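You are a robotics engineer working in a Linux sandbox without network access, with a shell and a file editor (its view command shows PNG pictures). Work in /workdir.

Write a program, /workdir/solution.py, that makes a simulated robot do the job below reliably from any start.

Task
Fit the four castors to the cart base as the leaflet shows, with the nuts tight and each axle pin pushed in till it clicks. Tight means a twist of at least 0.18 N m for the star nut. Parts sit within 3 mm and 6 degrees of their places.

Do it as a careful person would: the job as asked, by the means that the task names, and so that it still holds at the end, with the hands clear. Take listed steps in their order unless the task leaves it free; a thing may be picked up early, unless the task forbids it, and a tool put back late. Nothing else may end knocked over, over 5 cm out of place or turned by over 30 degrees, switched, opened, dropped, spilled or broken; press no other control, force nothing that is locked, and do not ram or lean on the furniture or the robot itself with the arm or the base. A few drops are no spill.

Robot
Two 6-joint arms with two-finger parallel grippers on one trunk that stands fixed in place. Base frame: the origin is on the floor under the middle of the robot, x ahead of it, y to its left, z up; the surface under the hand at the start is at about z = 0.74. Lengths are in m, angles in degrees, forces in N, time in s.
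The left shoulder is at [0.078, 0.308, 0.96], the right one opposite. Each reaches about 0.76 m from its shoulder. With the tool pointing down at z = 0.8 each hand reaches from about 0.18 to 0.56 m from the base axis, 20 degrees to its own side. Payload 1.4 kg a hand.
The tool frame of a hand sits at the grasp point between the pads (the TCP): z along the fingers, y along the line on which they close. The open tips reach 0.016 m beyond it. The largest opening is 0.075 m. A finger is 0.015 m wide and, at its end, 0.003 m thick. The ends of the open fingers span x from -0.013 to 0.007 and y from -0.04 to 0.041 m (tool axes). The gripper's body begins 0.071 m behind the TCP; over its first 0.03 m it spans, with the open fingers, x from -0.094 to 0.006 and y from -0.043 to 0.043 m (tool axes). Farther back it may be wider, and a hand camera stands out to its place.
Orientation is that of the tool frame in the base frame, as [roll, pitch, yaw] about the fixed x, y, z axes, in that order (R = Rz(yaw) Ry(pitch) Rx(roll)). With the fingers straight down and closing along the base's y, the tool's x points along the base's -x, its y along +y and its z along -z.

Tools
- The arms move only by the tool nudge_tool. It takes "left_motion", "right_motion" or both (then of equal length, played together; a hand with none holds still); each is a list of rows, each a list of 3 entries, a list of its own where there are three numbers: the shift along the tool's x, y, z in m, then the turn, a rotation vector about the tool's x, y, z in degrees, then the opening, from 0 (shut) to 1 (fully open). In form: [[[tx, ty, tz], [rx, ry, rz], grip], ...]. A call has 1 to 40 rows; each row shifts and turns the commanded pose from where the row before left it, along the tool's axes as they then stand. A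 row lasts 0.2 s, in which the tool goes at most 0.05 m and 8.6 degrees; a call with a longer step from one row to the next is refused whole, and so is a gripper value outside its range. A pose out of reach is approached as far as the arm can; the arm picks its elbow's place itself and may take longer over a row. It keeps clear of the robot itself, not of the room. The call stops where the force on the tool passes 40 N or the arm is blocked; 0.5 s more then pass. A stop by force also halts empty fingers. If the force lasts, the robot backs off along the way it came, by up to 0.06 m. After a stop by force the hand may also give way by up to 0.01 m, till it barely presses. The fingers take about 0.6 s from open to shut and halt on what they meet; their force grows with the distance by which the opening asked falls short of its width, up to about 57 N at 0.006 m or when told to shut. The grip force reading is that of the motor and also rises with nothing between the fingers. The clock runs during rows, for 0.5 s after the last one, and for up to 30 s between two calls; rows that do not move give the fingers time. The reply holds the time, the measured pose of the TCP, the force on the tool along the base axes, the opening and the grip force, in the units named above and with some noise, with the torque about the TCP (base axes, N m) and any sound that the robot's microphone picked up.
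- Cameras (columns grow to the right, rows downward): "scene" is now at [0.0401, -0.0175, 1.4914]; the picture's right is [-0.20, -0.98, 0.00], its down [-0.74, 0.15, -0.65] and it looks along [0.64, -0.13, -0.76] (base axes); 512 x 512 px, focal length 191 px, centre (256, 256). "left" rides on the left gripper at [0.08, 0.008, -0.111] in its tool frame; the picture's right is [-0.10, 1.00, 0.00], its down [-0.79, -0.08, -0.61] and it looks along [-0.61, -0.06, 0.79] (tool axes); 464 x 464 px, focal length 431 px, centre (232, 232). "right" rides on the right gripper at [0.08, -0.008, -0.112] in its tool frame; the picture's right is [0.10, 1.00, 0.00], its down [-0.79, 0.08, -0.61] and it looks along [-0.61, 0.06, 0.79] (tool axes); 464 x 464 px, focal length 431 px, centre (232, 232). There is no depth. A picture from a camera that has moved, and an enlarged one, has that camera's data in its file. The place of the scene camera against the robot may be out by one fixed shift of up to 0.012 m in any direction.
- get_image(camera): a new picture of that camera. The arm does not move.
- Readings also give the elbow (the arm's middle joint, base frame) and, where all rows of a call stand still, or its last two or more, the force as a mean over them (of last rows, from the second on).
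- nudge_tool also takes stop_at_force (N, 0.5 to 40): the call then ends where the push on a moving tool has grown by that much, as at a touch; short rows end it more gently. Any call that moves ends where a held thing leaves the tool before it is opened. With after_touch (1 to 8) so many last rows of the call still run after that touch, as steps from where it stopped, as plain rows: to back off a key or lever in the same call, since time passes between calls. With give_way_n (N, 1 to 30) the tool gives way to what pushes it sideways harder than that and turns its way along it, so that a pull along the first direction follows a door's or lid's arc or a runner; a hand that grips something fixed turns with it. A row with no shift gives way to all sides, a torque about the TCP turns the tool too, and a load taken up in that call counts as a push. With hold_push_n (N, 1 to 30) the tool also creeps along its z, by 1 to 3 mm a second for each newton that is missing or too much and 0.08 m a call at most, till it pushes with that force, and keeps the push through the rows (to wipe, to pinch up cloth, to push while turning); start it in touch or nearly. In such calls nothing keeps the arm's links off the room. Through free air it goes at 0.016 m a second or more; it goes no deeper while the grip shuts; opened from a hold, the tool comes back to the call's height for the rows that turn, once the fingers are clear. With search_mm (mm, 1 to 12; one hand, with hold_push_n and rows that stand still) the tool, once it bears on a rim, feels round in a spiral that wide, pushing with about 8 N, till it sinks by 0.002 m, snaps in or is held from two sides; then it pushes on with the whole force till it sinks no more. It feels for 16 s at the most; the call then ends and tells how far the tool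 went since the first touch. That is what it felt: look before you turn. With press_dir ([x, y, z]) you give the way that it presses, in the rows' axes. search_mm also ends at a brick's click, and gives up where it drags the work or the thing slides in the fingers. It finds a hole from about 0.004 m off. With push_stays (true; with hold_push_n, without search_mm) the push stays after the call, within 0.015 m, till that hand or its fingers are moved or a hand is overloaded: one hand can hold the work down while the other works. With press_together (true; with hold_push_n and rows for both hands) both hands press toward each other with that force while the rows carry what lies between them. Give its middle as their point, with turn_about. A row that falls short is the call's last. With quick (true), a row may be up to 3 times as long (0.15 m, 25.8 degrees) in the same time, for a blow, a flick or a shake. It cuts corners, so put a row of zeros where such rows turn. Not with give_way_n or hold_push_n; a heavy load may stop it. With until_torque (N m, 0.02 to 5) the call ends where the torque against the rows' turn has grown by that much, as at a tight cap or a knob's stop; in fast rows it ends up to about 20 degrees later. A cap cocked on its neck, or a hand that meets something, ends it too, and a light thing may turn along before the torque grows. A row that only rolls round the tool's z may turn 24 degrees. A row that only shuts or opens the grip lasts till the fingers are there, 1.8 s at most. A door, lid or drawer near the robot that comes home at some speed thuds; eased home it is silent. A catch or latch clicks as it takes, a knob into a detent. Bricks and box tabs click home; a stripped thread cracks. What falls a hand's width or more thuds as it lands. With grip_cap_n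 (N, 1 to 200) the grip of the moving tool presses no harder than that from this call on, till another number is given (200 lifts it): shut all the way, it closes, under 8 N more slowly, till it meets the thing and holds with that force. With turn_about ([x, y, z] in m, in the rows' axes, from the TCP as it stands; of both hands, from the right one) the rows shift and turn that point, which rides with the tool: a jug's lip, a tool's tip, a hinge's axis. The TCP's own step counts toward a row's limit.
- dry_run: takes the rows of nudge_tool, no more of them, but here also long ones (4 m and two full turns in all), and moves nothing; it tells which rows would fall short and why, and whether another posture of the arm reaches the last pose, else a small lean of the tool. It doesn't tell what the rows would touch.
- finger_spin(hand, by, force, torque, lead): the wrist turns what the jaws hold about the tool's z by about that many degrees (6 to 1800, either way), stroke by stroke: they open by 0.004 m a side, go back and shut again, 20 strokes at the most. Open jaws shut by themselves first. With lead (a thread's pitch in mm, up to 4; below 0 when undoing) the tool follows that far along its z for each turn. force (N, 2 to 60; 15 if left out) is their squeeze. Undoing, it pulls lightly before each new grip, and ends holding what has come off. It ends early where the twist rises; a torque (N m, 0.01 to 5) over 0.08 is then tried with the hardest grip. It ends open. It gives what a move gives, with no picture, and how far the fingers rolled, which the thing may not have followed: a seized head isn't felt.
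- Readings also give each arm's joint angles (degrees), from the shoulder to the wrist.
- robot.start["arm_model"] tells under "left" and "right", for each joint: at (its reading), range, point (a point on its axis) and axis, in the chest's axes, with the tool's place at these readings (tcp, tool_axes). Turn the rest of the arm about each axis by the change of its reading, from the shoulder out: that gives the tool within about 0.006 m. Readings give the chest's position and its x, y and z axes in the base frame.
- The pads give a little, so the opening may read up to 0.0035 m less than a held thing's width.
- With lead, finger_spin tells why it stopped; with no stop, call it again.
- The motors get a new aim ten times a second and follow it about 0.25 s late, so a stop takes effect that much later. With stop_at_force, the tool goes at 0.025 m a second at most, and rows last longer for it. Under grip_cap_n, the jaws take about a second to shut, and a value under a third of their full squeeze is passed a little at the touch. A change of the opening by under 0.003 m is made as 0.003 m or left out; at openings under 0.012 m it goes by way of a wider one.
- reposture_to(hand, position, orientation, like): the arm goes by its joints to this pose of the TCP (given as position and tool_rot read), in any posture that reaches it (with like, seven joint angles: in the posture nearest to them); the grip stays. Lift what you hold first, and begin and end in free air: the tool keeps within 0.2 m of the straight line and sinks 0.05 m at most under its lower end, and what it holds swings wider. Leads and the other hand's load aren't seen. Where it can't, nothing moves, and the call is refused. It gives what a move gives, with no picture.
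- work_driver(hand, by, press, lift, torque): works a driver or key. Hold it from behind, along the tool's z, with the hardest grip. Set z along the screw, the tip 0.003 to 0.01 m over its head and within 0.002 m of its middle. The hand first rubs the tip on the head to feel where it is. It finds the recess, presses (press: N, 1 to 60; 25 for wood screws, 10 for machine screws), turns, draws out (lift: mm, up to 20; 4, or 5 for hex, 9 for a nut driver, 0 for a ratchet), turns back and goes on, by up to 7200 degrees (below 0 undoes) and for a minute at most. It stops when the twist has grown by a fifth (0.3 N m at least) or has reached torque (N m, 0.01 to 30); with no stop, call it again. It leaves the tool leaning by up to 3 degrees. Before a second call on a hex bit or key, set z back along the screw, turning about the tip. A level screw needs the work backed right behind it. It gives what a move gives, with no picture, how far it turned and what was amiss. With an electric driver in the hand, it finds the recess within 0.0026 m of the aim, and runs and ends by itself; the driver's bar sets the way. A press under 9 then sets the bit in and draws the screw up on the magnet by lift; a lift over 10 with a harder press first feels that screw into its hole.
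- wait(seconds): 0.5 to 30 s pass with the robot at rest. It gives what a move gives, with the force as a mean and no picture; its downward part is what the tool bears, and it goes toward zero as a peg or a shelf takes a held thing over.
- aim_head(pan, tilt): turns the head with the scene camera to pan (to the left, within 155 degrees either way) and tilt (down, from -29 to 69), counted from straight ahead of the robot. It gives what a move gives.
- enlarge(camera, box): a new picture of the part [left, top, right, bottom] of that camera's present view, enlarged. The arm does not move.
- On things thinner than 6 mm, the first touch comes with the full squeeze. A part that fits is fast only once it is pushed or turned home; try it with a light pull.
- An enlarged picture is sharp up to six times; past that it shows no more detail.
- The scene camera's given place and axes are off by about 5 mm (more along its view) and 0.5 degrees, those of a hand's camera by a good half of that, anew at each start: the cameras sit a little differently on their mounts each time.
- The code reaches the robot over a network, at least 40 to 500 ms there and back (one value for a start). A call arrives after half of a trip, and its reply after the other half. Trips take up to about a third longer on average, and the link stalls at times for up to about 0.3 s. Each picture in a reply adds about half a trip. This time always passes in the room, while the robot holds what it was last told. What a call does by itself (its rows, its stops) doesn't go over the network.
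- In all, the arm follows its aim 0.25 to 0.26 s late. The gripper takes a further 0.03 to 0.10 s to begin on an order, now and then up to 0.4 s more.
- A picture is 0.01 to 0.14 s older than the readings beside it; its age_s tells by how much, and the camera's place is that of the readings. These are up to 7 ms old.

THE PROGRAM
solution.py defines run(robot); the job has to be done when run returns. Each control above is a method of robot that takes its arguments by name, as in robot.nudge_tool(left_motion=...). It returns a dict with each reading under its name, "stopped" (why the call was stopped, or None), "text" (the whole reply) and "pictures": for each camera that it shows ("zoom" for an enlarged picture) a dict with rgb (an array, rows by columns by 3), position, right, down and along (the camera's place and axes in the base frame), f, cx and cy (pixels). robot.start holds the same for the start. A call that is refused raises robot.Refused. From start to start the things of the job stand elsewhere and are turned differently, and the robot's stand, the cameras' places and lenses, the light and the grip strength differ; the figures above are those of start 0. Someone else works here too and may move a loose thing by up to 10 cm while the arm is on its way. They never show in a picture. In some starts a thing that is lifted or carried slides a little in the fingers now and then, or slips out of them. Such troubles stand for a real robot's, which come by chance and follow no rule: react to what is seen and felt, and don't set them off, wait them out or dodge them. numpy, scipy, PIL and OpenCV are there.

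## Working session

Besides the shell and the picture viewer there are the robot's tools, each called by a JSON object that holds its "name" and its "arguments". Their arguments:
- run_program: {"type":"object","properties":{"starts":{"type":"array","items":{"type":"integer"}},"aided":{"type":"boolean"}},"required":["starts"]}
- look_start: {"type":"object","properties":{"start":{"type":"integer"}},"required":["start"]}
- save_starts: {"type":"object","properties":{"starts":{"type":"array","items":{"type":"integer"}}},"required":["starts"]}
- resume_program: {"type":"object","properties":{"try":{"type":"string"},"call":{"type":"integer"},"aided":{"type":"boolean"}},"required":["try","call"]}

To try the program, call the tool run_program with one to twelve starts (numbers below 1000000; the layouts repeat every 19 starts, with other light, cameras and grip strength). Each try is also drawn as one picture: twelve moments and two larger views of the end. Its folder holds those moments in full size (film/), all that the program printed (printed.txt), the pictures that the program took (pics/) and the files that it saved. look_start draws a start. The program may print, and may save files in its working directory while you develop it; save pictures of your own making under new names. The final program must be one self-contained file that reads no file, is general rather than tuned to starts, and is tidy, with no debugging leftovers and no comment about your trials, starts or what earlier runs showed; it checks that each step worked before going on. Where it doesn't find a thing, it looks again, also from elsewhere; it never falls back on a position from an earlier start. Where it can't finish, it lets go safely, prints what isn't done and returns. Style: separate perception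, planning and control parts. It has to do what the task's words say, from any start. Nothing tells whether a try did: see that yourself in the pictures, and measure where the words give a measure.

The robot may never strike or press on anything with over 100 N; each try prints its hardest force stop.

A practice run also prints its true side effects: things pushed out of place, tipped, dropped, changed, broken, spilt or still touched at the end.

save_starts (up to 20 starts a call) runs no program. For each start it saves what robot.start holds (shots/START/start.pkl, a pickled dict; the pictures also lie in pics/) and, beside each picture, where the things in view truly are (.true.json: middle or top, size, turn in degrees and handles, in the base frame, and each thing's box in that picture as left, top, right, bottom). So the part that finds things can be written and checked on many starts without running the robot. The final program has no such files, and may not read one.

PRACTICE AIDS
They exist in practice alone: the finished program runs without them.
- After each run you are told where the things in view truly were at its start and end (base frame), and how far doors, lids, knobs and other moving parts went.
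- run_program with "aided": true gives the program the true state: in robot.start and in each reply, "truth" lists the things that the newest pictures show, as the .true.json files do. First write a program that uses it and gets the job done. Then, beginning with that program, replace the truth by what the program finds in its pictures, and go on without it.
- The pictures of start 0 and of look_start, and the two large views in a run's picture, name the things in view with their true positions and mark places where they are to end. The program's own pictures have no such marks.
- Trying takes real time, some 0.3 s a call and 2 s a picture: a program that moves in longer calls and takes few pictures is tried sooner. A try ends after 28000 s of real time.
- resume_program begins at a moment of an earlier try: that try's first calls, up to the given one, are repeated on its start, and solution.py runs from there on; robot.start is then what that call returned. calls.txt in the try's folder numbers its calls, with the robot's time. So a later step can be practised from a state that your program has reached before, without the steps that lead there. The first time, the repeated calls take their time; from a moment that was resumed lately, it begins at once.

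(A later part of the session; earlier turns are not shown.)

```bash
cd /workdir && sed -n 1,290p src/p7*.py
```

```text
# ---------------------------------------------------------------- control: the job

def feeling(*radii):
    """Sideways offsets with which a part that is held back feels for its place."""
    return [np.zeros(2)] * 3 + [spot[:2] * MM for radius in radii for spot in lathe([(radius, 0)], sides=6)]


FEELS = dict(pad=feeling(1.5, 3), fork=feeling(1.5, 3), nut=feeling(.8, 1.5), wheel=feeling(1.5))
LAGS = dict(pad=5 * MM, fork=5 * MM, nut=4 * MM, wheel=8 * MM)                          # how hard a part is fed
ENOUGH = dict(pad=1.5 * MM, fork=1.5 * MM, nut=2 * MM, wheel=2 * MM, pin=11.5 * MM)     # how near counts as gone in
PIN_AIMS = np.array([.5, 1.8, -1, .5, 3, -2.4]) * MM   # a pin is not steered, but offered at these heights in turn
THREAD_PITCH = 1 * MM
PIN_HOME_GAP = (PIN_HEAD + CHEEK + CATCH) * MM


class Job:
    def __init__(self, robot):
        self.world = World(robot, {hand: Chain(robot.start, hand) for hand in HANDS})
        self.planner = Planner(self.world)
        self.arms = {hand: Arm(robot, hand, self.world.tools[hand]) for hand in HANDS}
        self.chosen, self.effort, self.setback = None, Counter(), Trouble("it took too many goes")

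    # -- getting about

    def look(self, arm, sought=None):
        hidden = sought in self.world.loose() and not self.world.sees(arm.hand, arm.tool.T, sought)
        return self.world.look(arm.hand, arm.gap, None if hidden else sought)

    def watch(self, arm, thing):
        """Looks at a thing that has to be there for the work to go on."""
        scores = self.look(arm, thing)
        if thing and thing.lost:
            raise Trouble("the %s is no longer where it was" % thing.kind)
        return scores

    def travel(self, arm, goal, gap=None):
        """Takes the tool to a pose over everything in the way, with the other arm drawn back."""
        for other in self.arms.values():
            if other is not arm:
                self.park(other)
        self.carry(arm, goal, gap)

    def carry(self, arm, goal, gap=None):
        start = arm.tool.T
        way = self.planner.way(arm.hand, goal, max(arm.gap, gap or 0))
        if way[0, 2, 3] > start[2, 3] + 5 * MM and not arm.follow(line(start, way[0])):
            raise Trouble("the hand was stopped as it rose")
        if arm.astray:
            arm.resume()
        arm.opening = arm.opening if gap is None else gap
        if not arm.follow(way, line(way[-1], goal), stride=.025 if self.world.held(arm.hand) else arm.STRIDE):
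            raise Trouble("the hand was stopped on its way")

    def park(self, arm):
        if arm.parked:
            return
        azimuth = (40 if arm.hand == "left" else -35) * DEG
        goal = pose(hanging(azimuth), np.r_[arm.chain.root[:2] + .14 * np.array([np.cos(azimuth), np.sin(azimuth)]), .94])
        if self.world.board.lost:
            arm.follow(arm.chain.between(arm.tool.T, goal, np.linspace(0, 1, 21)))
        else:
            self.carry(arm, goal)
        arm.parked = True

    def survey(self):
        for arm in self.arms.values():
            self.park(arm)
        scores = self.world.survey()
        DEBUG("survey", " ".join("%s:%.2f" % (t.kind, s) for t, s in scores.items()), "lost", [p.kind for p in self.world.parts if p.lost])
        return scores

    def visit(self, point, part=None):
        """Takes a hand camera to where it sees a place well; gives the arm."""
        hand, goal = self.planner.vantage(point, part)
        self.travel(self.arms[hand], goal, None if self.world.held(hand) else .07)
        return self.arms[hand]

    def sight(self, part):
        self.watch(self.visit(part.middle, part), part)
        part.sighted = True

    def hunt(self, part):
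        """Looks for a lost part with the hand cameras, beginning where it was last."""
        last = part.middle if part.parent else self.world.board.middle
        places = sorted(self.world.grid((-.12, .13), np.arange(-.5, .51, .2)), key=lambda p: np.linalg.norm(p - last))
        for point in [last] + places:
            if self.look(self.visit(point), part)[part]:
                return
        raise Trouble("a %s is nowhere to be seen" % part.kind)

    def close_in(self, arm, goal, direction, end=0., sought=None):
        """Runs up along a line to a distance from a goal, which is measured anew on the way."""
        if not arm.slide(backed(goal(), end + RUN_UP, direction), .015):
            raise Trouble("the hand was stopped as it came near")
        before = goal()
        arm.glide(before, direction, end + RUN_UP, end + RUN_UP / 2)
        self.watch(arm, sought)
        if np.linalg.norm(difference(goal(), before) / spread(10, 15)) > 1:
            if sought in self.world.loose():
                sought.sighted = False
            raise Trouble("things look different from near by")
        return arm.glide(goal(), direction, end + RUN_UP / 2, end)

    def hover(self, arm, part, local, gap, height):
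        """Brings open fingers over a place on a loose part; tells whether they are there and the part is where it was."""
        before = part.T
        over = backed(before @ local, height)
        if not part.sighted and not self.world.sees(arm.hand, over, part):
            return self.sight(part)
        self.travel(arm, over, gap)
        self.watch(arm, part)
        if not part.sighted:
            return self.sight(part)
        DEBUG("hover change", difference(nearest_like(part.kind, part.T, before), before) / spread(1, 1))
        return alike(part.kind, part.T, before)

    def withdraw(self, arm, gap):
        arm.set_gap(gap)
        arm.slide(backed(arm.tool.T, .045))

    # -- bringing things within reach

    def rake(self, part, gap, hand, behind, way):
        """Draws a part nearer over the board with the tips of the open fingers."""
        arm, local, planned = self.arms[hand], inv(part.T) @ behind, part.T
        if not self.hover(arm, part, local, gap, .05):
            return

        def goal():
            return shift(*part.T[:3, 3] - planned[:3, 3]) @ behind

        self.close_in(arm, goal, UP, sought=part)
        length, outward = min(np.linalg.norm(way), .11), -way / np.linalg.norm(way)
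        short = arm.glide(backed(goal(), -length, outward), outward, length, 0, .01, .015)
        self.world.lay(part, backed(part.T, min(0, short + 6 * MM - length), outward), 8, 10)
        clear = backed(arm.tool.T, 6 * MM, outward)
        arm.follow(line(arm.tool.T, clear), line(clear, backed(clear, .06, UP)))
        self.look(arm, part)

    def pull_base(self, goal):
        """Takes the base by its two near pegs and slides it to a pose."""
        base, grips = self.world.base, self.planner.base_handles()
        arms = {self.arms[hand]: grip for hand, grip in grips.items()}
        for arm, grip in arms.items():
            self.carry(arm, backed(base.T @ grip.T, .07), .035)
            self.watch(arm, self.world.base)
        for arm, grip in arms.items():
            self.close_in(arm, lambda: base.T @ grip.T, UP, sought=base)
        drive({arm: arm.rows([arm.aim] * 5, [0] * 5) for arm in arms})
        DEBUG("base gaps", [arm.gap / MM for arm in arms])
        if all(arm.gap > 2 * MM for arm in arms):
            held = {arm: inv(base.T) @ arm.tool.T for arm in arms}
            for T in list(line(base.T, goal)) + [goal] * 2:
                aims = {arm: arm.chain.inverse(arm.aim) + .7 * (arm.joints(T @ held[arm]) - arm.tool.q) for arm in arms}
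                if not drive({arm: arm.rows(line(arm.aim, arm.chain.forward(aims[arm]))[1::2]) for arm in arms}):
                    break
            drive({arm: arm.rows(line(arm.aim, arm.read)[1::2]) for arm in arms})
            seen = [arm.tool.T @ inv(held[arm]) @ grip.T for arm, grip in arms.items()]
            was = [base.T @ grip.T for grip in arms.values()]
            R = turn("z", heading(seen[0][:3, 3] - seen[1][:3, 3]) - heading(was[0][:3, 3] - was[1][:3, 3]))
            move = (np.mean(seen, 0)[:3, 3] - R @ np.mean(was, 0)[:3, 3]) * (1, 1, 0)
            self.world.lay(base, pose(R, move) @ base.T, 4, 2)
        drive({arm: arm.rows([arm.aim] * 3, [.035] * 3) for arm in arms})
        for arm in arms:
            arm.slide(backed(arm.tool.T, .06, UP))
        for arm in arms:
            self.watch(arm, self.world.base)
        DEBUG("dragged", difference(base.T, goal) / spread(1, 1))

    def bring_base(self):
        """Pulls the base to where the hands reach all of its corners; tells whether it is there already."""
        base, planner = self.world.base, self.planner
        if base.lost:
            self.survey()
        goal = planner.base_goal()
        DEBUG("base", base.T[:2, 3], planner.base_cost(base.T), "goal", goal[:2, 3], planner.base_cost(goal))
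        if planner.base_cost(base.T) < planner.base_cost(goal) + 1.5:
            return True
        self.pull_base(goal)

    # -- taking and leaving parts

    def fetch(self, site):
        """Takes up a part for a site, or does something that brings one within reach."""
        world, planner = self.world, self.planner
        lost = [p for p in world.parts if p.kind == site.kind and p.lost]
        if lost:
            self.survey()
        parts = sorted((p for p in world.loose() if p.kind == site.kind), key=lambda p: (p is not self.chosen, p.T[0, 3]))
        if self.chosen in lost and self.chosen.lost or not parts:
            self.chosen, part = None, self.chosen if self.chosen in lost else lost[0]
            return self.hunt(part)
        for part in parts:
            pick = planner.pick(part, site)
            if pick:
                self.chosen = part
                return self.take(part, pick)
        for part in parts:
            self.chosen, gap = part, dict(pad=40, nut=12).get(part.kind, 20) * MM
            if not part.sighted:
                return self.sight(part)
            sweep = planner.sweep(part, gap)
            pick = None if sweep and part.kind == "pad" and world.is_level(part, part.T) else planner.grab(part)
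            if pick:
                return self.take(part, pick, 1.)
            if sweep:
                return self.rake(part, gap, *sweep)
            blocker = planner.blocker(part)
            if blocker:
                return self.take(*blocker, 1.)
        self.survey()
        raise Trouble("no %s can be got at" % site.kind)

    def take(self, part, pick, wear=0.):
        """Takes up a part; the wear makes the same grip dearer next time even if it works."""
        arm, grip, planned = self.arms[pick.hand], pick.grip, part.T
        if not self.hover(arm, part, pick.before, grip.opening, .055):
            return
        self.planner.failures[part, grip.key] += wear

        def found():
            return nearest_like(part.kind, part.T, planned)

        short = self.close_in(arm, lambda: found() @ pick.before, way_out(found() @ pick.before), sought=part)
        if short < 6 * MM:
            arm.set_gap(0, 5)
        DEBUG("gripped", part.kind, "gap %.1f short %.1f" % (arm.gap / MM, short / MM))
        tool, gripped = arm.tool.T, grip.holds(arm.gap)
        slack = (inv(tool) @ found() @ pick.before)[:3, 3] * (1, 0, 1)
        arm.grip = grip.closed(arm.gap)
        if not (gripped and arm.slide(backed(tool, .045), .012) and arm.tool.T[2, 3] > tool[2, 3] + 8 * MM):
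            self.withdraw(arm, grip.opening)
            self.planner.failures[part, grip.key] += 1
            part.loosen(spread((4, 4, 0), (0, 0, 8)))
            part.sighted = False
            raise Trouble("the fingers did not get hold of the %s" % part.kind)
        part.put(arm.tool.T @ shift(*slack) @ inv(pick.after) @ inv(found()) @ part.T, arm.tool, spread((1.2, .4, 1.2), (2, 4, 2)))
        part.score = SURE

    def check_hold(self, arm, part):
        if not arm.grip.holds(arm.gap):
            self.world.lose(part)
            arm.set_gap(arm.grip.opening)
            raise Trouble("the %s slipped out" % part.kind)

    def deliver(self, arm, part, site):
        """Takes a held part to the site, or to a place on its way there or out of the way."""
        self.check_hold(arm, part)
        seen = self.look(arm)[part] > CLEAR[part.kind]
        DEBUG("held", part.kind, "%.2f" % part.score, "gap %.1f" % (arm.gap / MM), "vs grip", difference(nearest_like(part.kind, part.local, inv(arm.grip.T)), inv(arm.grip.T)) / spread(1, 1))
        drop = seen and part.kind == site.kind and self.planner.drop(part, site, arm.hand, arm.grip, True)
        if drop and drop.final:
            if self.enter(arm, part, site, drop):
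                return self.release(arm, part, site)
            drop = self.planner.drop(part, site, arm.hand, arm.grip, False)
        self.put_down(arm, part, drop or self.planner.unload(part, arm.hand, arm.grip))

    def put_down(self, arm, part, drop):
        world = self.world
        place, planned = inv(world.board.T) @ drop.goal, part.local

        def goal():
            return drop.tool_pose(part, world.board.T @ place)

        self.travel(arm, backed(goal(), RUN_UP + 5 * MM, UP))
        self.check_hold(arm, part)
        self.look(arm)
        if not alike(part.kind, part.local, planned):
            return
        arm.glide(goal(), UP, RUN_UP, 2 * MM)
        arm.feed(goal(), UP, 2.5 * MM, 2 * feeling(), 8 * MM)
        self.check_hold(arm, part)
        T = part.T
        arm.set_gap(arm.grip.opening)
        world.lay(part, world.lying(part.kind, nearest_like(part.kind, drop.goal, T)[:3, :3], apply(T, part.shape.centre)))
        arm.slide(backed(arm.tool.T, .045))
        self.look(arm, part)

    # -- fitting parts

    def enter(self, arm, part, site, drop):
        """Brings a held part to its site and into it; tells whether it went in."""
        gate, direction, sideways = GATES[part.kind] + 2 * MM, way_in(site), part.kind == "pin"
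        aim, planned, start = 0, part.local, gate + RUN_UP + 10 * MM * sideways

        def goal():
            return backed(drop.tool_pose(part, release_pose(site)), aim, UP)
```

```bash
cd /workdir && sed -n 290,520p src/p7*.py
```

```text
        def inspect(sought=None):
            self.check_hold(arm, part)
            self.look(arm, sought)
            return (part.T[:3, 3] - release_pose(site)[:3, 3]) @ direction

        self.travel(arm, backed(backed(goal(), start, direction), 15 * MM, UP))
        for aim in PIN_AIMS if sideways else (0, 0, 0):
            self.check_hold(arm, part)
            scores = self.watch(arm, self.world.base)
            if site.under and not site.under.checked and scores.get(site.under.part, 1) < CLEAR[site.under.kind]:
                self.recheck(site.under)
                raise Trouble("the %s had to be checked" % site.under.kind)
            if not alike(part.kind, part.local, planned):
                break
            if sideways:
                arm.slide(backed(goal(), start, direction), .015)
            self.close_in(arm, goal, direction, gate)
            inspect()
            DEBUG("gate", part.kind, "aim %.1f" % (aim / MM), site.misfit(part.T)[0] / MM, "%.1f" % (site.misfit(part.T)[1] / DEG), TRUE(part, site))
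            for _ in range(1 if sideways else 2):
                if sideways:
                    arm.push(goal(), direction, 2 * MM)
                    self.world.base.loosen(spread((4, 1, 0), (0, 0, 1.5)))
                else:
                    arm.feed(goal(), direction, ENOUGH[part.kind], FEELS[part.kind], LAGS[part.kind])
                left = inspect(self.world.base if sideways else None)
                DEBUG("entered", part.kind, "left %.1f" % (left / MM), site.misfit(part.T)[0] / MM, "%.1f" % (site.misfit(part.T)[1] / DEG), TRUE(part, site))
                if left < ENOUGH[part.kind] and not self.world.base.lost:
                    return True
            back = backed(arm.tool.T, start - left, direction)
            arm.swing(np.r_[arm.tool.T[None], line(arm.tool.T, back)], stride=.012)
            arm.slide(backed(back, 15 * MM, UP))
        self.check_hold(arm, part)
        return False

    def release(self, arm, part, site):
        """Lets go of a part that has gone in, and sees that it stays there."""
        T = part.T
        arm.set_gap(arm.grip.opening)
        site.part = part.put(T if part.kind == "pin" else nearest_like(part.kind, release_pose(site), T), site.parent, spread(1.2, 2))
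        arm.slide(backed(arm.tool.T, .045))
        score, (offset, angle) = self.look(arm).get(part), site.misfit(part.T)
        DEBUG("placed", part.kind, score, offset / MM, "%.1f" % (angle / DEG))
        site.done = part.kind in ("pad", "fork", "wheel")
        for other in self.world.loose():
            other.sighted = False
        if site.done and score is not None and (score < CLEAR[part.kind] or np.linalg.norm(offset) > 2.8 * MM or angle > 4 * DEG):
            self.undo(site, score > CLEAR[part.kind])

    def undo(self, site, seen):
        """Takes note that a part is not in its place after all."""
        self.chosen, site.part, site.done = site.part, None, False
        self.world.lay(self.chosen, self.chosen.T).loosen(spread(1, 2))
        self.chosen.lost = not seen
        raise Trouble("the %s does not sit in its place" % site.kind)

    def recheck(self, site):
        """Takes a good look at a fitted part that may have been knocked out of its place."""
        score = self.watch(self.visit(site.part.middle, site.part), self.world.base).get(site.part, 1)
        DEBUG("doubted", site.kind, site.corner, score)
        site.checked = score > CLEAR[site.kind]
        if not site.checked:
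            self.undo(site, False)

    def tighten(self, site):
        """Runs a nut down its stud, stroke by stroke, and tightens it."""
        nut, (hand, grip, first, last) = site.part, self.planner.arc(site)
        arm, height = self.arms[hand], site.misfit(nut.T)[0][2]

        def at(angle, drop=0.):
            return backed(site.T @ pose(turn("z", angle)) @ grip.T, height - np.asarray(drop)[..., None], UP)

        def turned():
            return np.pi / 2 - wrap(heading((grip.T @ inv(at(first)) @ arm.tool.T @ inv(grip.T))[:3, 0]) + np.pi / 2)

        def measure():
            nut.put(backed(nearest_like("nut", site.T, nut.T), height, UP), self.world.base, 0)
            if self.look(arm, nut)[nut] < CLEAR["nut"]:
                self.withdraw(arm, grip.opening)
                if self.look(arm, nut)[nut] < CLEAR["nut"]:
                    self.undo(site, False)
                raise Trouble("the nut was not in sight")
            DEBUG("nut height %.1f seen" % (height / MM), site.misfit(nut.T)[0] / MM)
            return np.clip(site.misfit(nut.T)[0][2], 0, NUT_PROUD)

        self.travel(arm, backed(at(first), .045), grip.opening)
        self.watch(arm, self.world.base)
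        height = measure()
        self.close_in(arm, lambda: at(first), way_out(at(first)))
        angles, lead = np.linspace(first, last, 13), (first - last) / (2 * np.pi) * THREAD_PITCH
        for stroke in range(int(2 * NUT_PROUD / lead)):
            if stroke % 3 == 2:
                height = (height + measure()) / 2
            arm.home_in(at(first))
            arm.set_gap(0, 3)
            press = 4 * MM * (height > NUT_PROUD - MM)
            DEBUG("stroke", stroke, "gap %.1f" % (arm.gap / MM), difference(arm.tool.T, at(first)) / spread(1, 1))
            drops = np.minimum(np.linspace(0, 4, 13), 1) * press + np.linspace(0, lead, 13)
            free = arm.swing(at(angles, drops), until_torque=.3)
            DEBUG("  end", free, "turned %.0f" % (turned() / DEG), "twist", arm.twist, "u6 %.2f" % ((arm.chain.inverse(arm.aim) - arm.tool.q)[5] / DEG), difference(arm.tool.T, at(first - turned(), lead)) / spread(1, 1))
            height = max(0, height - turned() / (2 * np.pi) * THREAD_PITCH)
            if not free and self.wrench(arm, at, first - turned()):
                self.withdraw(arm, grip.opening)
                site.done = measure() < 1.5 * MM
                return
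            arm.set_gap(grip.opening, 3)
            arm.swing(at(np.linspace(last if free else first - turned(), first, 13), np.linspace(press * free, 0, 13)))
        self.withdraw(arm, grip.opening)
        raise Trouble("the nut does not get tight")

    @staticmethod
    def wrench(arm, at, angle):
        """Turns a nut that has come to its seat a little further; tells whether it then takes enough twist."""
        twists, step = [], 3 * DEG
        for k in range(7):
            arm.swing(at(angle - step * np.array([k, k + 1])), pause=2)
            twists.append(arm.twist)
            DEBUG("  wrench", arm.twist, "u", (arm.chain.inverse(arm.aim) - arm.tool.q) / DEG)
            if k > 2 and np.mean(twists[-2:]) > .42:
                break
        arm.play([arm.read] * 2)
        return np.mean(twists[-2:]) > .3

    def squeeze(self, site):
        """Presses a pin home between the fingers, against the catch on the far cheek."""
        fork, pin = site.parent, site.part
        proud = np.clip(-site.misfit(pin.T)[0][0], 0, PIN_PROUD + ENOUGH["pin"])
        hand, grip = self.planner.choose(fork.T @ shift(y=proud / 2), SQUEEZES, without=[pin])
        arm = self.arms[hand]

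        def goal(out=proud):
            return fork.T @ shift(y=out / 2) @ grip.T

        self.travel(arm, backed(goal(), .045), grip.opening)
        self.watch(arm, self.world.base)
        self.close_in(arm, goal, way_out(goal()))
        outs = np.r_[np.arange(proud + 6 * MM, MM, -3.2 * MM), -2 * MM, -15 * MM, [-PIN_HOME_GAP] * 3]
        joints = arm.joints(np.array([goal(out) for out in outs.clip(0, proud)]))
        arm.play(arm.chain.forward(arm.chain.inverse(arm.aim) + joints - joints[0]), PIN_HOME_GAP + outs)
        gap, clicked = arm.gap, "snap" in arm.text
        DEBUG("squeezed gap %.1f" % (gap / MM), clicked)
        self.withdraw(arm, min(gap + 20 * MM, grip.opening))
        if gap < PIN_HOME_GAP - 6 * MM and not clicked:
            if self.look(arm).get(pin, 0) < CLEAR["pin"]:
                self.undo(site, False)
            raise Trouble("the fingers missed the pin")
        pin.put(backed(nearest_like("pin", site.T, pin.T), max(0, gap - PIN_HOME_GAP), way_in(site)), fork, spread(.5, 1))
        site.done = clicked or gap < PIN_HOME_GAP + .5 * MM

    # -- the whole

    def advance(self, site):
        """Does the next thing that a site needs; tells whether it is done."""
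        world = self.world
        holding = [(arm, world.held(hand)) for hand, arm in self.arms.items() if world.held(hand)]
        if world.base.lost:
            self.survey()
        elif holding:
            self.deliver(*holding[0], site)
        elif site.part is None:
            self.fetch(site)
        else:
            (self.tighten if site.kind == "nut" else self.squeeze)(site)
        return site.done

    def review(self, kind):
        """Looks over the work after a step."""
        scores = self.survey()
        for site in self.world.sites:
            if site.kind == kind and kind not in ("nut", "pin") and scores.get(site.part, 1) < .45:
                self.recheck(site)

    def todo(self):
        """The open sites of the first step that has any, the far ones first."""
        sites, middle = [s for s in self.world.sites if not s.done], self.world.base.T[0, 3]
        return sorted((s for s in sites if s.kind == sites[0].kind), key=lambda s: (s.T[0, 3] < middle, s.T[1, 3]))

    def prepare(self):
        for _ in range(8):
            try:
                if self.bring_base():
                    return
            except Trouble as trouble:
                DEBUG("TROUBLE", trouble)
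                self.setback = trouble
        if self.world.base.lost:
            raise self.setback

    def assemble(self):
        """Works through the sites, turning to another of the same step where one makes trouble."""
        while self.todo():
            todo = self.todo()
            site = min(todo, key=lambda s: self.effort[s] // 24)
            if self.effort[site] > 64 or sum(self.effort.values()) > 300:
                raise self.setback
            self.effort[site] += 1
            try:
                if self.advance(site) and len(todo) == 1:
                    self.review(site.kind)
            except Trouble as trouble:
                DEBUG("TROUBLE", trouble)
                self.setback = trouble
                self.effort[site] += 3

    def stand_down(self):
        """Puts down whatever is still held, and draws both hands back."""
        for hand, arm in self.arms.items():
            for _ in range(3):
                with suppress(Trouble, self.world.robot.Refused):
                    part = self.world.held(hand)
                    if part:
                        self.put_down(arm, part, self.planner.unload(part, hand, arm.grip))
                    elif not arm.parked:
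                        arm.set_gap(max(arm.opening, min(arm.gap + 10 * MM, arm.FULL_GAP)))
                        self.park(arm)


def run(robot):
    job = Job(robot)
    try:
        job.prepare()
        job.assemble()
    except (Trouble, robot.Refused) as trouble:
        missing = Counter(site.kind for site in job.world.sites if not site.done)
        print("Gave up: %s. Not fitted: %s." % (trouble, ", ".join("%d x %s" % (n, kind) for kind, n in missing.items())))
    else:
        print("All four castors are fitted.")
    job.stand_down()
```

```bash
cd /workdir && cat src/p4*.py
```

```text
# ---------------------------------------------------------------- perception: the workplace

TABLE_Z = .74
LEAFLET_X, LEAFLET_HALF = .205, .225   # the leaflet stands this far behind the middle of the board
WALL = .6                              # the room may end this far beside that middle
UPRIGHT = np.eye(3)
RESTS = dict(   # the usual ways a thing lies: its turn from upright, the period and the step of its heading
    base=[(UPRIGHT, 180, 4)],
    pad=[(UPRIGHT, 180, 7.5)],
    fork=[(UPRIGHT, 360, 7.5)],
    wheel=[(UPRIGHT, 180, 12)],
    pin=[(UPRIGHT, 360, 15)],
    nut=[(UPRIGHT, 60, 15), (turn("x", 53 * DEG), 360, 20)])
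FALLEN = dict(
    base=[], pad=[],
    fork=[(turn("x", 91 * DEG), 360, 10), (turn("x", -96 * DEG), 360, 10), (turn("y", -147 * DEG), 360, 10)],
    wheel=[(turn("x", 90 * DEG), 1, 1), (turn("x", 70 * DEG), 360, 30), (turn("x", 30 * DEG), 360, 20)],
    pin=[(turn("y", -90 * DEG), 1, 1)],
    nut=[(turn("x", 180 * DEG), 60, 15), (turn("x", 90 * DEG), 360, 20)])
TOPS = dict(board=(BOARD_HALF, 0), base=(BASE_HALF, BASE_TOP), pad=(np.array([52, 25]) * MM, PAD_THICK * MM),
            fork=(np.array([52, 18]) * MM, PLATE_THICK * MM), rest=(np.array([20, 7]) * MM, 7 * MM))
ALL_RESTS = {kind: RESTS[kind] + FALLEN[kind] for kind in RESTS}
CLEAR = dict(board=.25, base=.3, pad=.35, fork=.3, wheel=.35, pin=.35, nut=.35, finger=.3)   # least score of a true fit
SURE = .52                                                                                     # score beyond doubt


class Trouble(Exception):
    """A step that did not work."""


def read_pose(reply, hand):
    return pose(Rotation.from_euler("xyz", reply[hand + "_tool_rot"], degrees=True).as_matrix(), reply[hand + "_position"])


class World:
    """Finds the kit with the head camera and keeps track of it with the hand cameras."""

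    def __init__(self, robot, chains):
        self.robot, self.belief = robot, Belief()
        self.board, self.base = Frame(self.belief, "board"), Frame(self.belief, "base")
        self.parts = [Frame(self.belief, kind) for kind in ("pad", "fork", "wheel", "pin", "nut") for _ in range(4)]
        self.sites = leaflet_sites(self.base)
        self.holders, self.mirages, self.head, self.wide, self.leaflet = [], [], None, None, 0.
        self.spare = Frame(self.belief)
        self.tools, self.cameras, self.fingers = {}, {}, {}
        self.preview = View(robot.start["pictures"][HANDS[0]], Frame(self.belief), near=True)
        for hand, chain in chains.items():
            read = read_pose(robot.start, hand)
            tool = self.tools[hand] = Tool(self.belief, chain, read)
            mount = inv(read) @ camera_pose(robot.start["pictures"][hand])
            self.cameras[hand] = Frame(self.belief).put(tool.T @ mount, tool, spread(2.3, .3))
            self.fingers[hand] = [Frame(self.belief, "finger", finger_shape(side)).put(tool.T, tool, spread(.1, 0))
                                  for side in (1, -1)]

    # -- what lies where

    def held(self, hand):
        return next((t for t in self.parts if t.parent is self.tools[hand] and not t.lost), None)

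    def standing(self):
        return [t for t in [self.board, self.base] + self.parts if not t.lost and not isinstance(t.parent, Tool)]

    def loose(self):
        return [t for t in self.parts if not t.lost and t.parent is self.board]

    def fitted(self, *kinds):
        return [site.part for site in self.sites if site.part and site.kind in (kinds or STEPS)]

    def support(self, points):
        """Height of the flat top under each point."""
        if self.board.lost:
            return np.full(np.shape(points)[:-1], TABLE_Z)
        height = self.board.T[2, 3] - BOARD_THICK
        tops = [self.board] + [h for h in self.holders if h.kind in TOPS]
        for thing in tops if self.base.lost else tops + [self.base] + self.fitted("pad", "fork"):
            (half, top), T = TOPS[thing.kind], thing.T
            over = (np.abs((points - T[:3, 3]) @ T[:3, :2]) < half).all(-1)
            height = np.maximum(height, over * (T[2, 3] + top))
        return height

    def lying(self, kind, R, point, floor=None):
        """The pose of a thing with these axes whose middle is over the point and which touches what is under it."""
        shape = SHAPES[kind]
        floor = self.support(point) if floor is None else floor
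        T = pose(R, point - R @ shape.centre)
        T[..., 2, 3] = floor - (R[..., 2, :] @ shape.corners.T).min(-1)
        return T

    def is_level(self, thing, T):
        """Whether a thing at T lies squarely on what is under it."""
        axis = "xyz".index(SYMMETRY[thing.kind][1] or "z")
        lowest = apply(T, thing.shape.corners)[:, 2].min() - self.support(apply(T, thing.shape.centre))
        return abs(lowest) < 1.5 * MM and abs(wrap(np.arccos(np.clip(T[2, axis], -1, 1)), 90 * DEG)) < 1.5 * DEG

    def lay(self, thing, T, mm=3., deg=5., propped=False):
        """Believes that a loose thing lies at T, with its height and tilt in doubt unless it lies level."""
        if thing is self.board:
            return thing.put(T, None, spread((20, 20, 1), (.05, .05, 2)))
        height, tilt = (3, 7) if thing is not self.base and (propped or not self.is_level(thing, T)) else (.3, .3)
        return thing.put(T, self.board, spread((mm, mm, height), (tilt, tilt, deg)))

    def lose(self, part):
        """Gives a part up for lost, remembering where it was last."""
        self.lay(part, part.T).lost = True

    def vacant(self, thing, T):
        """Whether a thing could lie at T: not in another part, on the leaflet or where none turned out to be."""
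        middle, size = apply(T, thing.shape.centre), np.ptp(thing.shape.corners, axis=0)
        if thing is self.board:
            return True
        (x, y, _), eye = apply(inv(self.board.T), [middle, self.head.T[:3, 3]])
        sight_lines = np.interp((LEAFLET_X, x), (eye[0], max(x, LEAFLET_X)), (eye[1], y))
        if x > LEAFLET_X and (np.abs(sight_lines - self.leaflet) < LEAFLET_HALF).any() or not (-.215 < x < .3 and abs(y) < WALL):
            return False
        if sum(kind == thing.kind and np.linalg.norm((middle - point)[:2]) < .015 for kind, point in self.mirages) > 1:
            return False
        for other in self.standing():
            apart = np.linalg.norm((other.middle - middle)[:2])
            if other in self.parts and other is not thing and apart < .08:
                depth = max(solid.depth(apply(inv(other.T), middle)[None])[0] for solid in other.shape.solids)
                if depth > -.35 * size.min() or other.kind == thing.kind and apart < .8 * size[:2].min():
                    return False
        return True

    def share_in_sight(self, hand, T, thing):
        """How much of a thing's outline the hand's camera would see with the tool at T."""
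        self.preview.camera.anchor = T @ self.cameras[hand].local
        return Fit(self.preview, [thing], self.standing() + self.holders).share(thing)

    def sees(self, hand, T, thing):
        """Whether the hand's camera would see enough of a thing, and from high enough, to measure it."""
        ray = (T @ self.cameras[hand].local)[:3, 3] - thing.middle
        return ray[2] > .35 * np.linalg.norm(ray) and self.share_in_sight(hand, T, thing) > .55

    # -- finding things in a picture

    def search(self, view, kind, centres, span, rests=None, lift=0., ways=RESTS):
        """Likely poses of a thing within the span of the given points, each with its score and the view."""
        shape, found = SHAPES[kind], []
        for centre in centres:
            floor = self.support(centre) + lift
            reach = span * view.f / np.linalg.norm(centre - view.camera.T[:3, 3])
            for R in rests or [turn("z", a * DEG) @ R for R, period, step in ways[kind] for a in np.arange(0, period, step)]:
                T = self.lying(kind, R, centre, floor)
                middle = apply(T, shape.centre)
                for score, slid in view.slide(view.edges(shape, T, clip=False), reach, 60, 2):
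                    found.append((score, R, view.pixels(middle) + slid, middle[2], floor - lift))
        found.sort(key=lambda f: -f[0])
        guesses = []
        for score, R, uv, z, floor in found[:150]:
            floor_there = self.support(view.on_plane(uv, z))
            point = view.on_plane(uv, z + floor_there - floor)
            guesses.append((score, view, self.lying(kind, R, point, floor_there + lift)))
        return guesses

    def try_fit(self, view, thing, blockers, span=0):
        """The score and the refined pose of one thing, leaving the belief as it is."""
        fit = Fit(view, [thing], blockers)
        found = fit.edges() if span else None
        if found:
            self.belief.x[:] = fit.jumps(found, span)[0]
        fit.refine((6, 4, 3, 2))
        score, T = fit.scores.get(thing, 0) * min(1, fit.counts.get(thing, 0) / 20), thing.T
        fit.undo()
        return score, T

    def weigh(self, view, thing, T, blockers, propped=False):
        """The score and the refined pose of a guess at where a lost thing lies."""
        score, T = self.try_fit(view, self.lay(thing, T, propped=propped), blockers, 0 if thing in self.parts else 12)
        thing.lost = True
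        if view.near:
            score *= min(1, 2 * Fit(view, [thing], blockers).share(thing))
        if thing.kind == "nut":
            black = view.darkness(thing.shape.solids[0], T, [b for b in blockers if b in self.parts])
            score *= min(1, .85 + black if view.near else .3 + 1.2 * black)
        corners = apply(T, thing.shape.corners)
        sunk = thing in self.parts and corners[:, 2].min() < self.support(corners).min() - MM
        return score - .08 * propped - .08 * sunk, T

    def adopt(self, things, guesses, blockers=(), leeway=.1, tries=4):
        """Gives things of one kind the best of the guessed poses that hold up; those left over are lost.

        A pose counts for less the farther it is from where one of them was last, beyond the leeway."""
        probe, spots = things[0], []
        apart = .6 * np.sort(np.ptp(probe.shape.corners, axis=0))[1]
        last = {thing: thing.T for thing in things if thing.parent}

        def away(T, thing):
            return np.linalg.norm((apply(T, probe.shape.centre) - apply(last.get(thing, T), probe.shape.centre))[:2])

        def merit(trial):
            distance = min(away(trial[-1], thing) for thing in things)
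            return trial[0] - .1 * (distance > apart) - .1 * (distance > .13)

        for thing in things:
            thing.lost = True
        blockers = self.standing() + list(blockers)
        for _, view, T in sorted(guesses, key=merit, reverse=True):
            middle = apply(T, probe.shape.centre)
            spot = next((s for s in spots if np.linalg.norm(middle - s[0]) < apart), None)
            if (len(spot[2]) < tries if spot else len(spots) < len(things) + 6) and self.vacant(probe, T):
                if not spot:
                    spots.append((middle, view, []))
                (spot or spots[-1])[2].append(self.weigh(view, probe, T, blockers))
        spots.sort(key=lambda s: -max(map(merit, s[2])))
        for _, view, tried in spots[:len(things) + 2] if probe in self.parts else []:
            score, T = max(tried, key=merit)
            if .2 < score < SURE + .1:
                closer = self.search(view, probe.kind, [apply(T, probe.shape.centre)], apart, ways=ALL_RESTS)
                tried += [self.weigh(view, probe, U, blockers) for _, _, U in closer[:30]]
                tried += [self.weigh(view, probe, U, blockers, True) for _, U in sorted(tried, key=merit)[-5:]]
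        waiting = list(things)
        for score, T in sorted((t for spot in spots for t in spot[2]), key=merit, reverse=True):
            if waiting and min(score, merit((score, T)) + leeway) > CLEAR[probe.kind] + .05 and self.vacant(waiting[0], T):
                thing = min(waiting, key=lambda t: away(T, t))
                self.lay(thing, T).score = score
                waiting.remove(thing)
        if probe in waiting:
            probe.put(last.get(probe, np.eye(4)), self.board if probe in last else None, 0).lost = True
        DEBUG("adopt", probe.kind, len(things), len(waiting), np.array([max(t[0] for t in s[2]) for s in spots]))

    def confirm(self, view, things, blockers):
        """Fits things to a picture, leaving out those that are not where they were thought to be."""
        scores = {}
        for _ in range(3):
            fit = Fit(view, things, blockers)
            fit.lock()
            scores.update({t: s for t, s in fit.scores.items() if fit.counts[t] > 12})
            amiss = [t for t in fit.scores if fit.scores[t] < CLEAR[t.kind]]
            things = [t for t in fit.scores if t not in amiss]
            if any(fit.counts[t] > 12 for t in things) and not any(fit.counts[t] > 12 for t in amiss):
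                fit.keep()
                break
            fit.undo()
            if not amiss:
                break
        return scores

    # -- the head camera

    def zoom(self, point, half):
        """An enlarged head-camera picture of the surroundings of a point."""
        u, v = self.wide.pixels(point)
        w = int(half * self.wide.f / np.linalg.norm(point - self.head.T[:3, 3]))
        u, v = (int(np.clip(c, w, n - w)) for c, n in zip((u, v), self.wide.limit))
        return View(self.robot.enlarge(camera="scene", box=[u - w, v - w, u + w, v + w])["pictures"]["zoom"], self.head)

    def grid(self, xs, ys):
        return [apply(self.board.T, (x, y, 0)) for x in xs for y in ys]

    def find_board(self):
        self.robot.aim_head(pan=0, tilt=56)
        picture = self.robot.get_image(camera="scene")["pictures"]["scene"]
        self.head = Frame(self.belief).put(camera_pose(picture), None, spread(8, .5))
        self.wide = View(picture, self.head)
        view = self.zoom(np.array([.5, 0, TABLE_Z]), .6)
        centres = [np.array([x, y, TABLE_Z]) for x in np.arange(.42, .63, .04) for y in np.arange(-.2, .21, .08)]
        headings = [turn("z", a * DEG) for a in np.arange(-12, 12.1, 2)]
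        self.adopt([self.board], self.search(view, "board", centres, .05, headings))
        if self.board.lost:
            raise Trouble("the kit's board is not in sight")
        self.confirm(view, [self.board], [])
        self.find_leaflet(view)

    def find_leaflet(self, view):
        """Finds the middle of the leaflet along the board's far edge by its print."""
        step = 2 * MM
        ys, zs = np.arange(-.4, .4, step), np.arange(.04, .16, step)
        uv = view.pixels(apply(self.board.T, block([LEAFLET_X + .035], ys, zs))).astype(np.float32).reshape(len(ys), -1, 2)
        grey = np.log(cv2.remap(view.rgb, uv[..., 0], uv[..., 1], cv2.INTER_LINEAR).mean(2) + 12)
        printed = (np.abs(grey[:, 2:] - grey[:, :-2]).max(1) / .12).clip(0, 1) ** 2
        self.leaflet = ys[np.convolve(printed, np.hanning(2 * LEAFLET_HALF / step) ** .25, "same").argmax()]

    def find_base(self):
        view, before = self.zoom(self.board.middle, .36), self.base.T
        self.adopt([self.base], self.search(view, "base", self.grid((-.1, -.03, .04), (-.08, 0, .08)), .05))
        if self.base.lost:
            raise Trouble("the cart base is not in sight")
        self.lay(self.base, nearest_like("base", self.base.T, before))

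    def scan(self, view, kind, ways, lift=0.):
        """Likely poses of a thing anywhere in a picture."""
        places = (np.arange(4) + .5) / 4
        centres = [view.on_plane(view.limit * (u, v), self.board.T[2, 3]) for u in places for v in places]
        span = .14 * view.limit[0] * np.linalg.norm(centres[0] - view.camera.T[:3, 3]) / view.f
        return self.search(view, kind, centres, span, lift=lift, ways=ways)

    def check(self, views):
        """Fits all that stands to the head camera's pictures; gives the best score of each thing."""
        scores = {}
        for view in views:
            for thing, score in self.confirm(view, self.standing(), self.standing() + self.holders).items():
                scores[thing] = max(score, scores.get(thing, 0))
        return scores

    def survey(self):
        """Checks every thing with the head camera and looks for those that are lost; gives their scores."""
        first = not self.holders
        if self.board.lost:
            self.find_board()
        views = [self.zoom(middle, .23) for middle in self.grid([-.005], (.42, .14, -.14, -.42))]
        for least in (SURE, CLEAR["base"]):
            if self.base.lost:
                self.find_base()
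            self.base.loosen(spread((2, 2, 0), (0, 0, 1)))
            for thing, score in self.check(views).items():
                thing.lost = thing.parent is self.board and score < (least if thing is self.base else CLEAR[thing.kind] + .05)
            if not self.base.lost:
                break
        for ways in (RESTS, ALL_RESTS):
            for kind in ("pad", "fork", "wheel", "pin", "nut"):
                lost = [t for t in self.parts if t.kind == kind and t.lost]
                if lost:
                    lift = .007 * (first and kind == "pin")
                    guesses = [g for view in views for g in self.scan(view, kind, ways if first else ALL_RESTS, lift)]
                    guesses += [(1, view, t.T) for t in lost for view in views if t.parent and view.inside(view.pixels(t.middle), 25)]
                    self.adopt(lost, guesses)
            self.mirages = self.mirages if all(not t.lost for t in self.parts) else []
        scores = self.check(views)
        if first:
            self.add_holders()
        return scores

    def add_holders(self):
        """Wheels come in cradles and pins on rests, which stay where they are."""
        for part in self.parts:
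            if part.kind in ("wheel", "pin") and not part.lost:
                T = pose(turn("z", heading(part.T[:3, 0])), np.r_[part.T[:2, 3], self.board.T[2, 3]])
                self.holders.append(Frame(self.belief, "cradle" if part.kind == "wheel" else "rest").put(T, self.board, 0))
                if part.kind == "pin":
                    part.put(T @ shift(z=.014), self.board, spread((3, 3, .3), (1, 1, 4)))

    # -- the hand cameras

    def hand_view(self, hand, gap):
        picture = self.robot.get_image(camera=hand)["pictures"][hand]
        tool, camera = self.tools[hand], self.cameras[hand]
        tool.q = tool.chain.inverse(camera_pose(picture) @ inv(camera.anchor))
        tool.drift()
        for finger, side in zip(self.fingers[hand], (1, -1)):
            finger.anchor = shift(y=side * gap / 2)
        return View(picture, camera, near=True)

    def follow_held(self, view, part, blockers):
        """Measures how a part sits in the fingers, where it may have slid or swung, unless something hides it."""
        tool, fingers, slip = part.parent, [b for b in blockers if b.kind == "finger"], spread((1.2, .3, 2.4), (1.5, 4, 1.5))
        part.loosen(.15 * slip)
        seen, whole = (len(Fit(view, [part], others).edges().get(part, ())) for others in (blockers, fingers))
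        if seen < .75 * whole:
            return part.score
        score, _ = self.try_fit(view, part, blockers)
        usual, tried = max(SURE, part.score - .08) if seen == whole else CLEAR[part.kind] - .1, []
        self.spare.kind, self.spare.shape = part.kind, part.shape
        for swing, spin in product((0, 8, -8, 18, -18, 30, -30, 45, -45), (0, 15, 30, 45) if part.kind == "nut" else (0,)):
            if max([score] + [t[0] for t in tried]) < usual:
                T = tool.T @ shift(z=.008) @ pose(turn("y", swing * DEG)) @ shift(z=-.008) @ part.local @ pose(turn("z", spin * DEG))
                tried.append(self.try_fit(view, self.spare.put(T, tool, 2 * slip), fingers, 40))
        best, T = max(tried, key=lambda t: t[0], default=(0, None))
        if best > max(score + .08, CLEAR[part.kind] + .1):
            DEBUG("slid", part.kind, "%.2f -> %.2f" % (score, best), difference(inv(tool.T) @ T, part.local) / spread(1, 1))
            part.put(T, tool, slip)
        part.score = self.confirm(view, [part], blockers).get(part, 0)
        return part.score

    def follow_loose(self, view, part, blockers):
        """Measures where a loose part lies, looking round for it if it is not where it was."""
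        before, others = part.T, [b for b in blockers if b not in self.standing() and b is not part]
        if part.lost:
            self.adopt([part], self.scan(view, part.kind, ALL_RESTS), others, .05)
        else:
            part.loosen(spread((1.5, 1.5, .1), (0, 0, 2)))
            score, T = self.try_fit(view, part, blockers, 16)
            if score < SURE:
                centres = [part.middle + (x, y, 0) for x in (-.06, 0, .06) for y in (-.06, 0, .06)]
                guesses = [(1, view, T), (1, view, before)] + self.search(view, part.kind, centres, .04, ways=ALL_RESTS)
                self.adopt([part], guesses, others, 0)
                self.mirages += [(part.kind, part.middle)] * part.lost
        part.sighted = not part.lost
        return 0 if part.lost else self.confirm(view, [part], blockers).get(part, 0)

    def follow_base(self, view, blockers):
        """Measures where the base lies with what is on it; it is lost if none of that is seen in its place."""
        self.base.loosen(spread((1.5, 1.5, .1), (0, 0, 1)))
        things = [self.base] + self.fitted()
        in_sight = sum(edges[:, 8].sum() for edges in Fit(view, things, blockers).edges().values()) > 60
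        scores = self.confirm(view, things, blockers)
        self.base.lost = in_sight and all(score < CLEAR[thing.kind] + .05 for thing, score in scores.items())
        return scores

    def follow_nut(self, view, nut, blockers):
        """Measures how high a nut stands on its stud, whichever way its lobes point."""
        sigma, T = spread((.3, .3, 1.5), (.7, .7, 8)), nut.T
        tried = [self.try_fit(view, nut.put(T @ pose(turn("z", a * DEG)), self.base, sigma), blockers) for a in (0, 15, 30, 45)]
        nut.put(max(tried, key=lambda t: t[0])[1], self.base, sigma)
        return self.confirm(view, [nut], blockers).get(nut, 0)

    def look(self, hand, gap, sought=None):
        """Updates the belief from a hand-camera picture; gives the score of each thing in sight."""
        view, held, scores = self.hand_view(hand, gap), self.held(hand), {}
        things = self.standing()
        blockers = things + self.holders + self.fingers[hand] + [held] * bool(held)
        if held:
            scores[held] = self.follow_held(view, held, blockers)
        else:
            self.confirm(view, self.fingers[hand], self.fingers[hand])
        for thing in things:
            if thing.parent is self.board:
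                thing.loosen(spread((.1, .1, 0), (0, 0, .05)) * (3 if thing is self.base else 1))
        apart = [self.base] + self.fitted() if sought is self.base else [sought]
        apart = [] if self.tools[hand].strange else apart
        scores.update(self.confirm(view, [t for t in things if t not in apart], blockers))
        if sought is self.base:
            scores.update(self.follow_base(view, blockers))
        elif sought:
            scores[sought] = (self.follow_nut if sought in self.fitted() else self.follow_loose)(view, sought, blockers)
        SHOW(self, view, scores, blockers, sought or held)
        return scores
```

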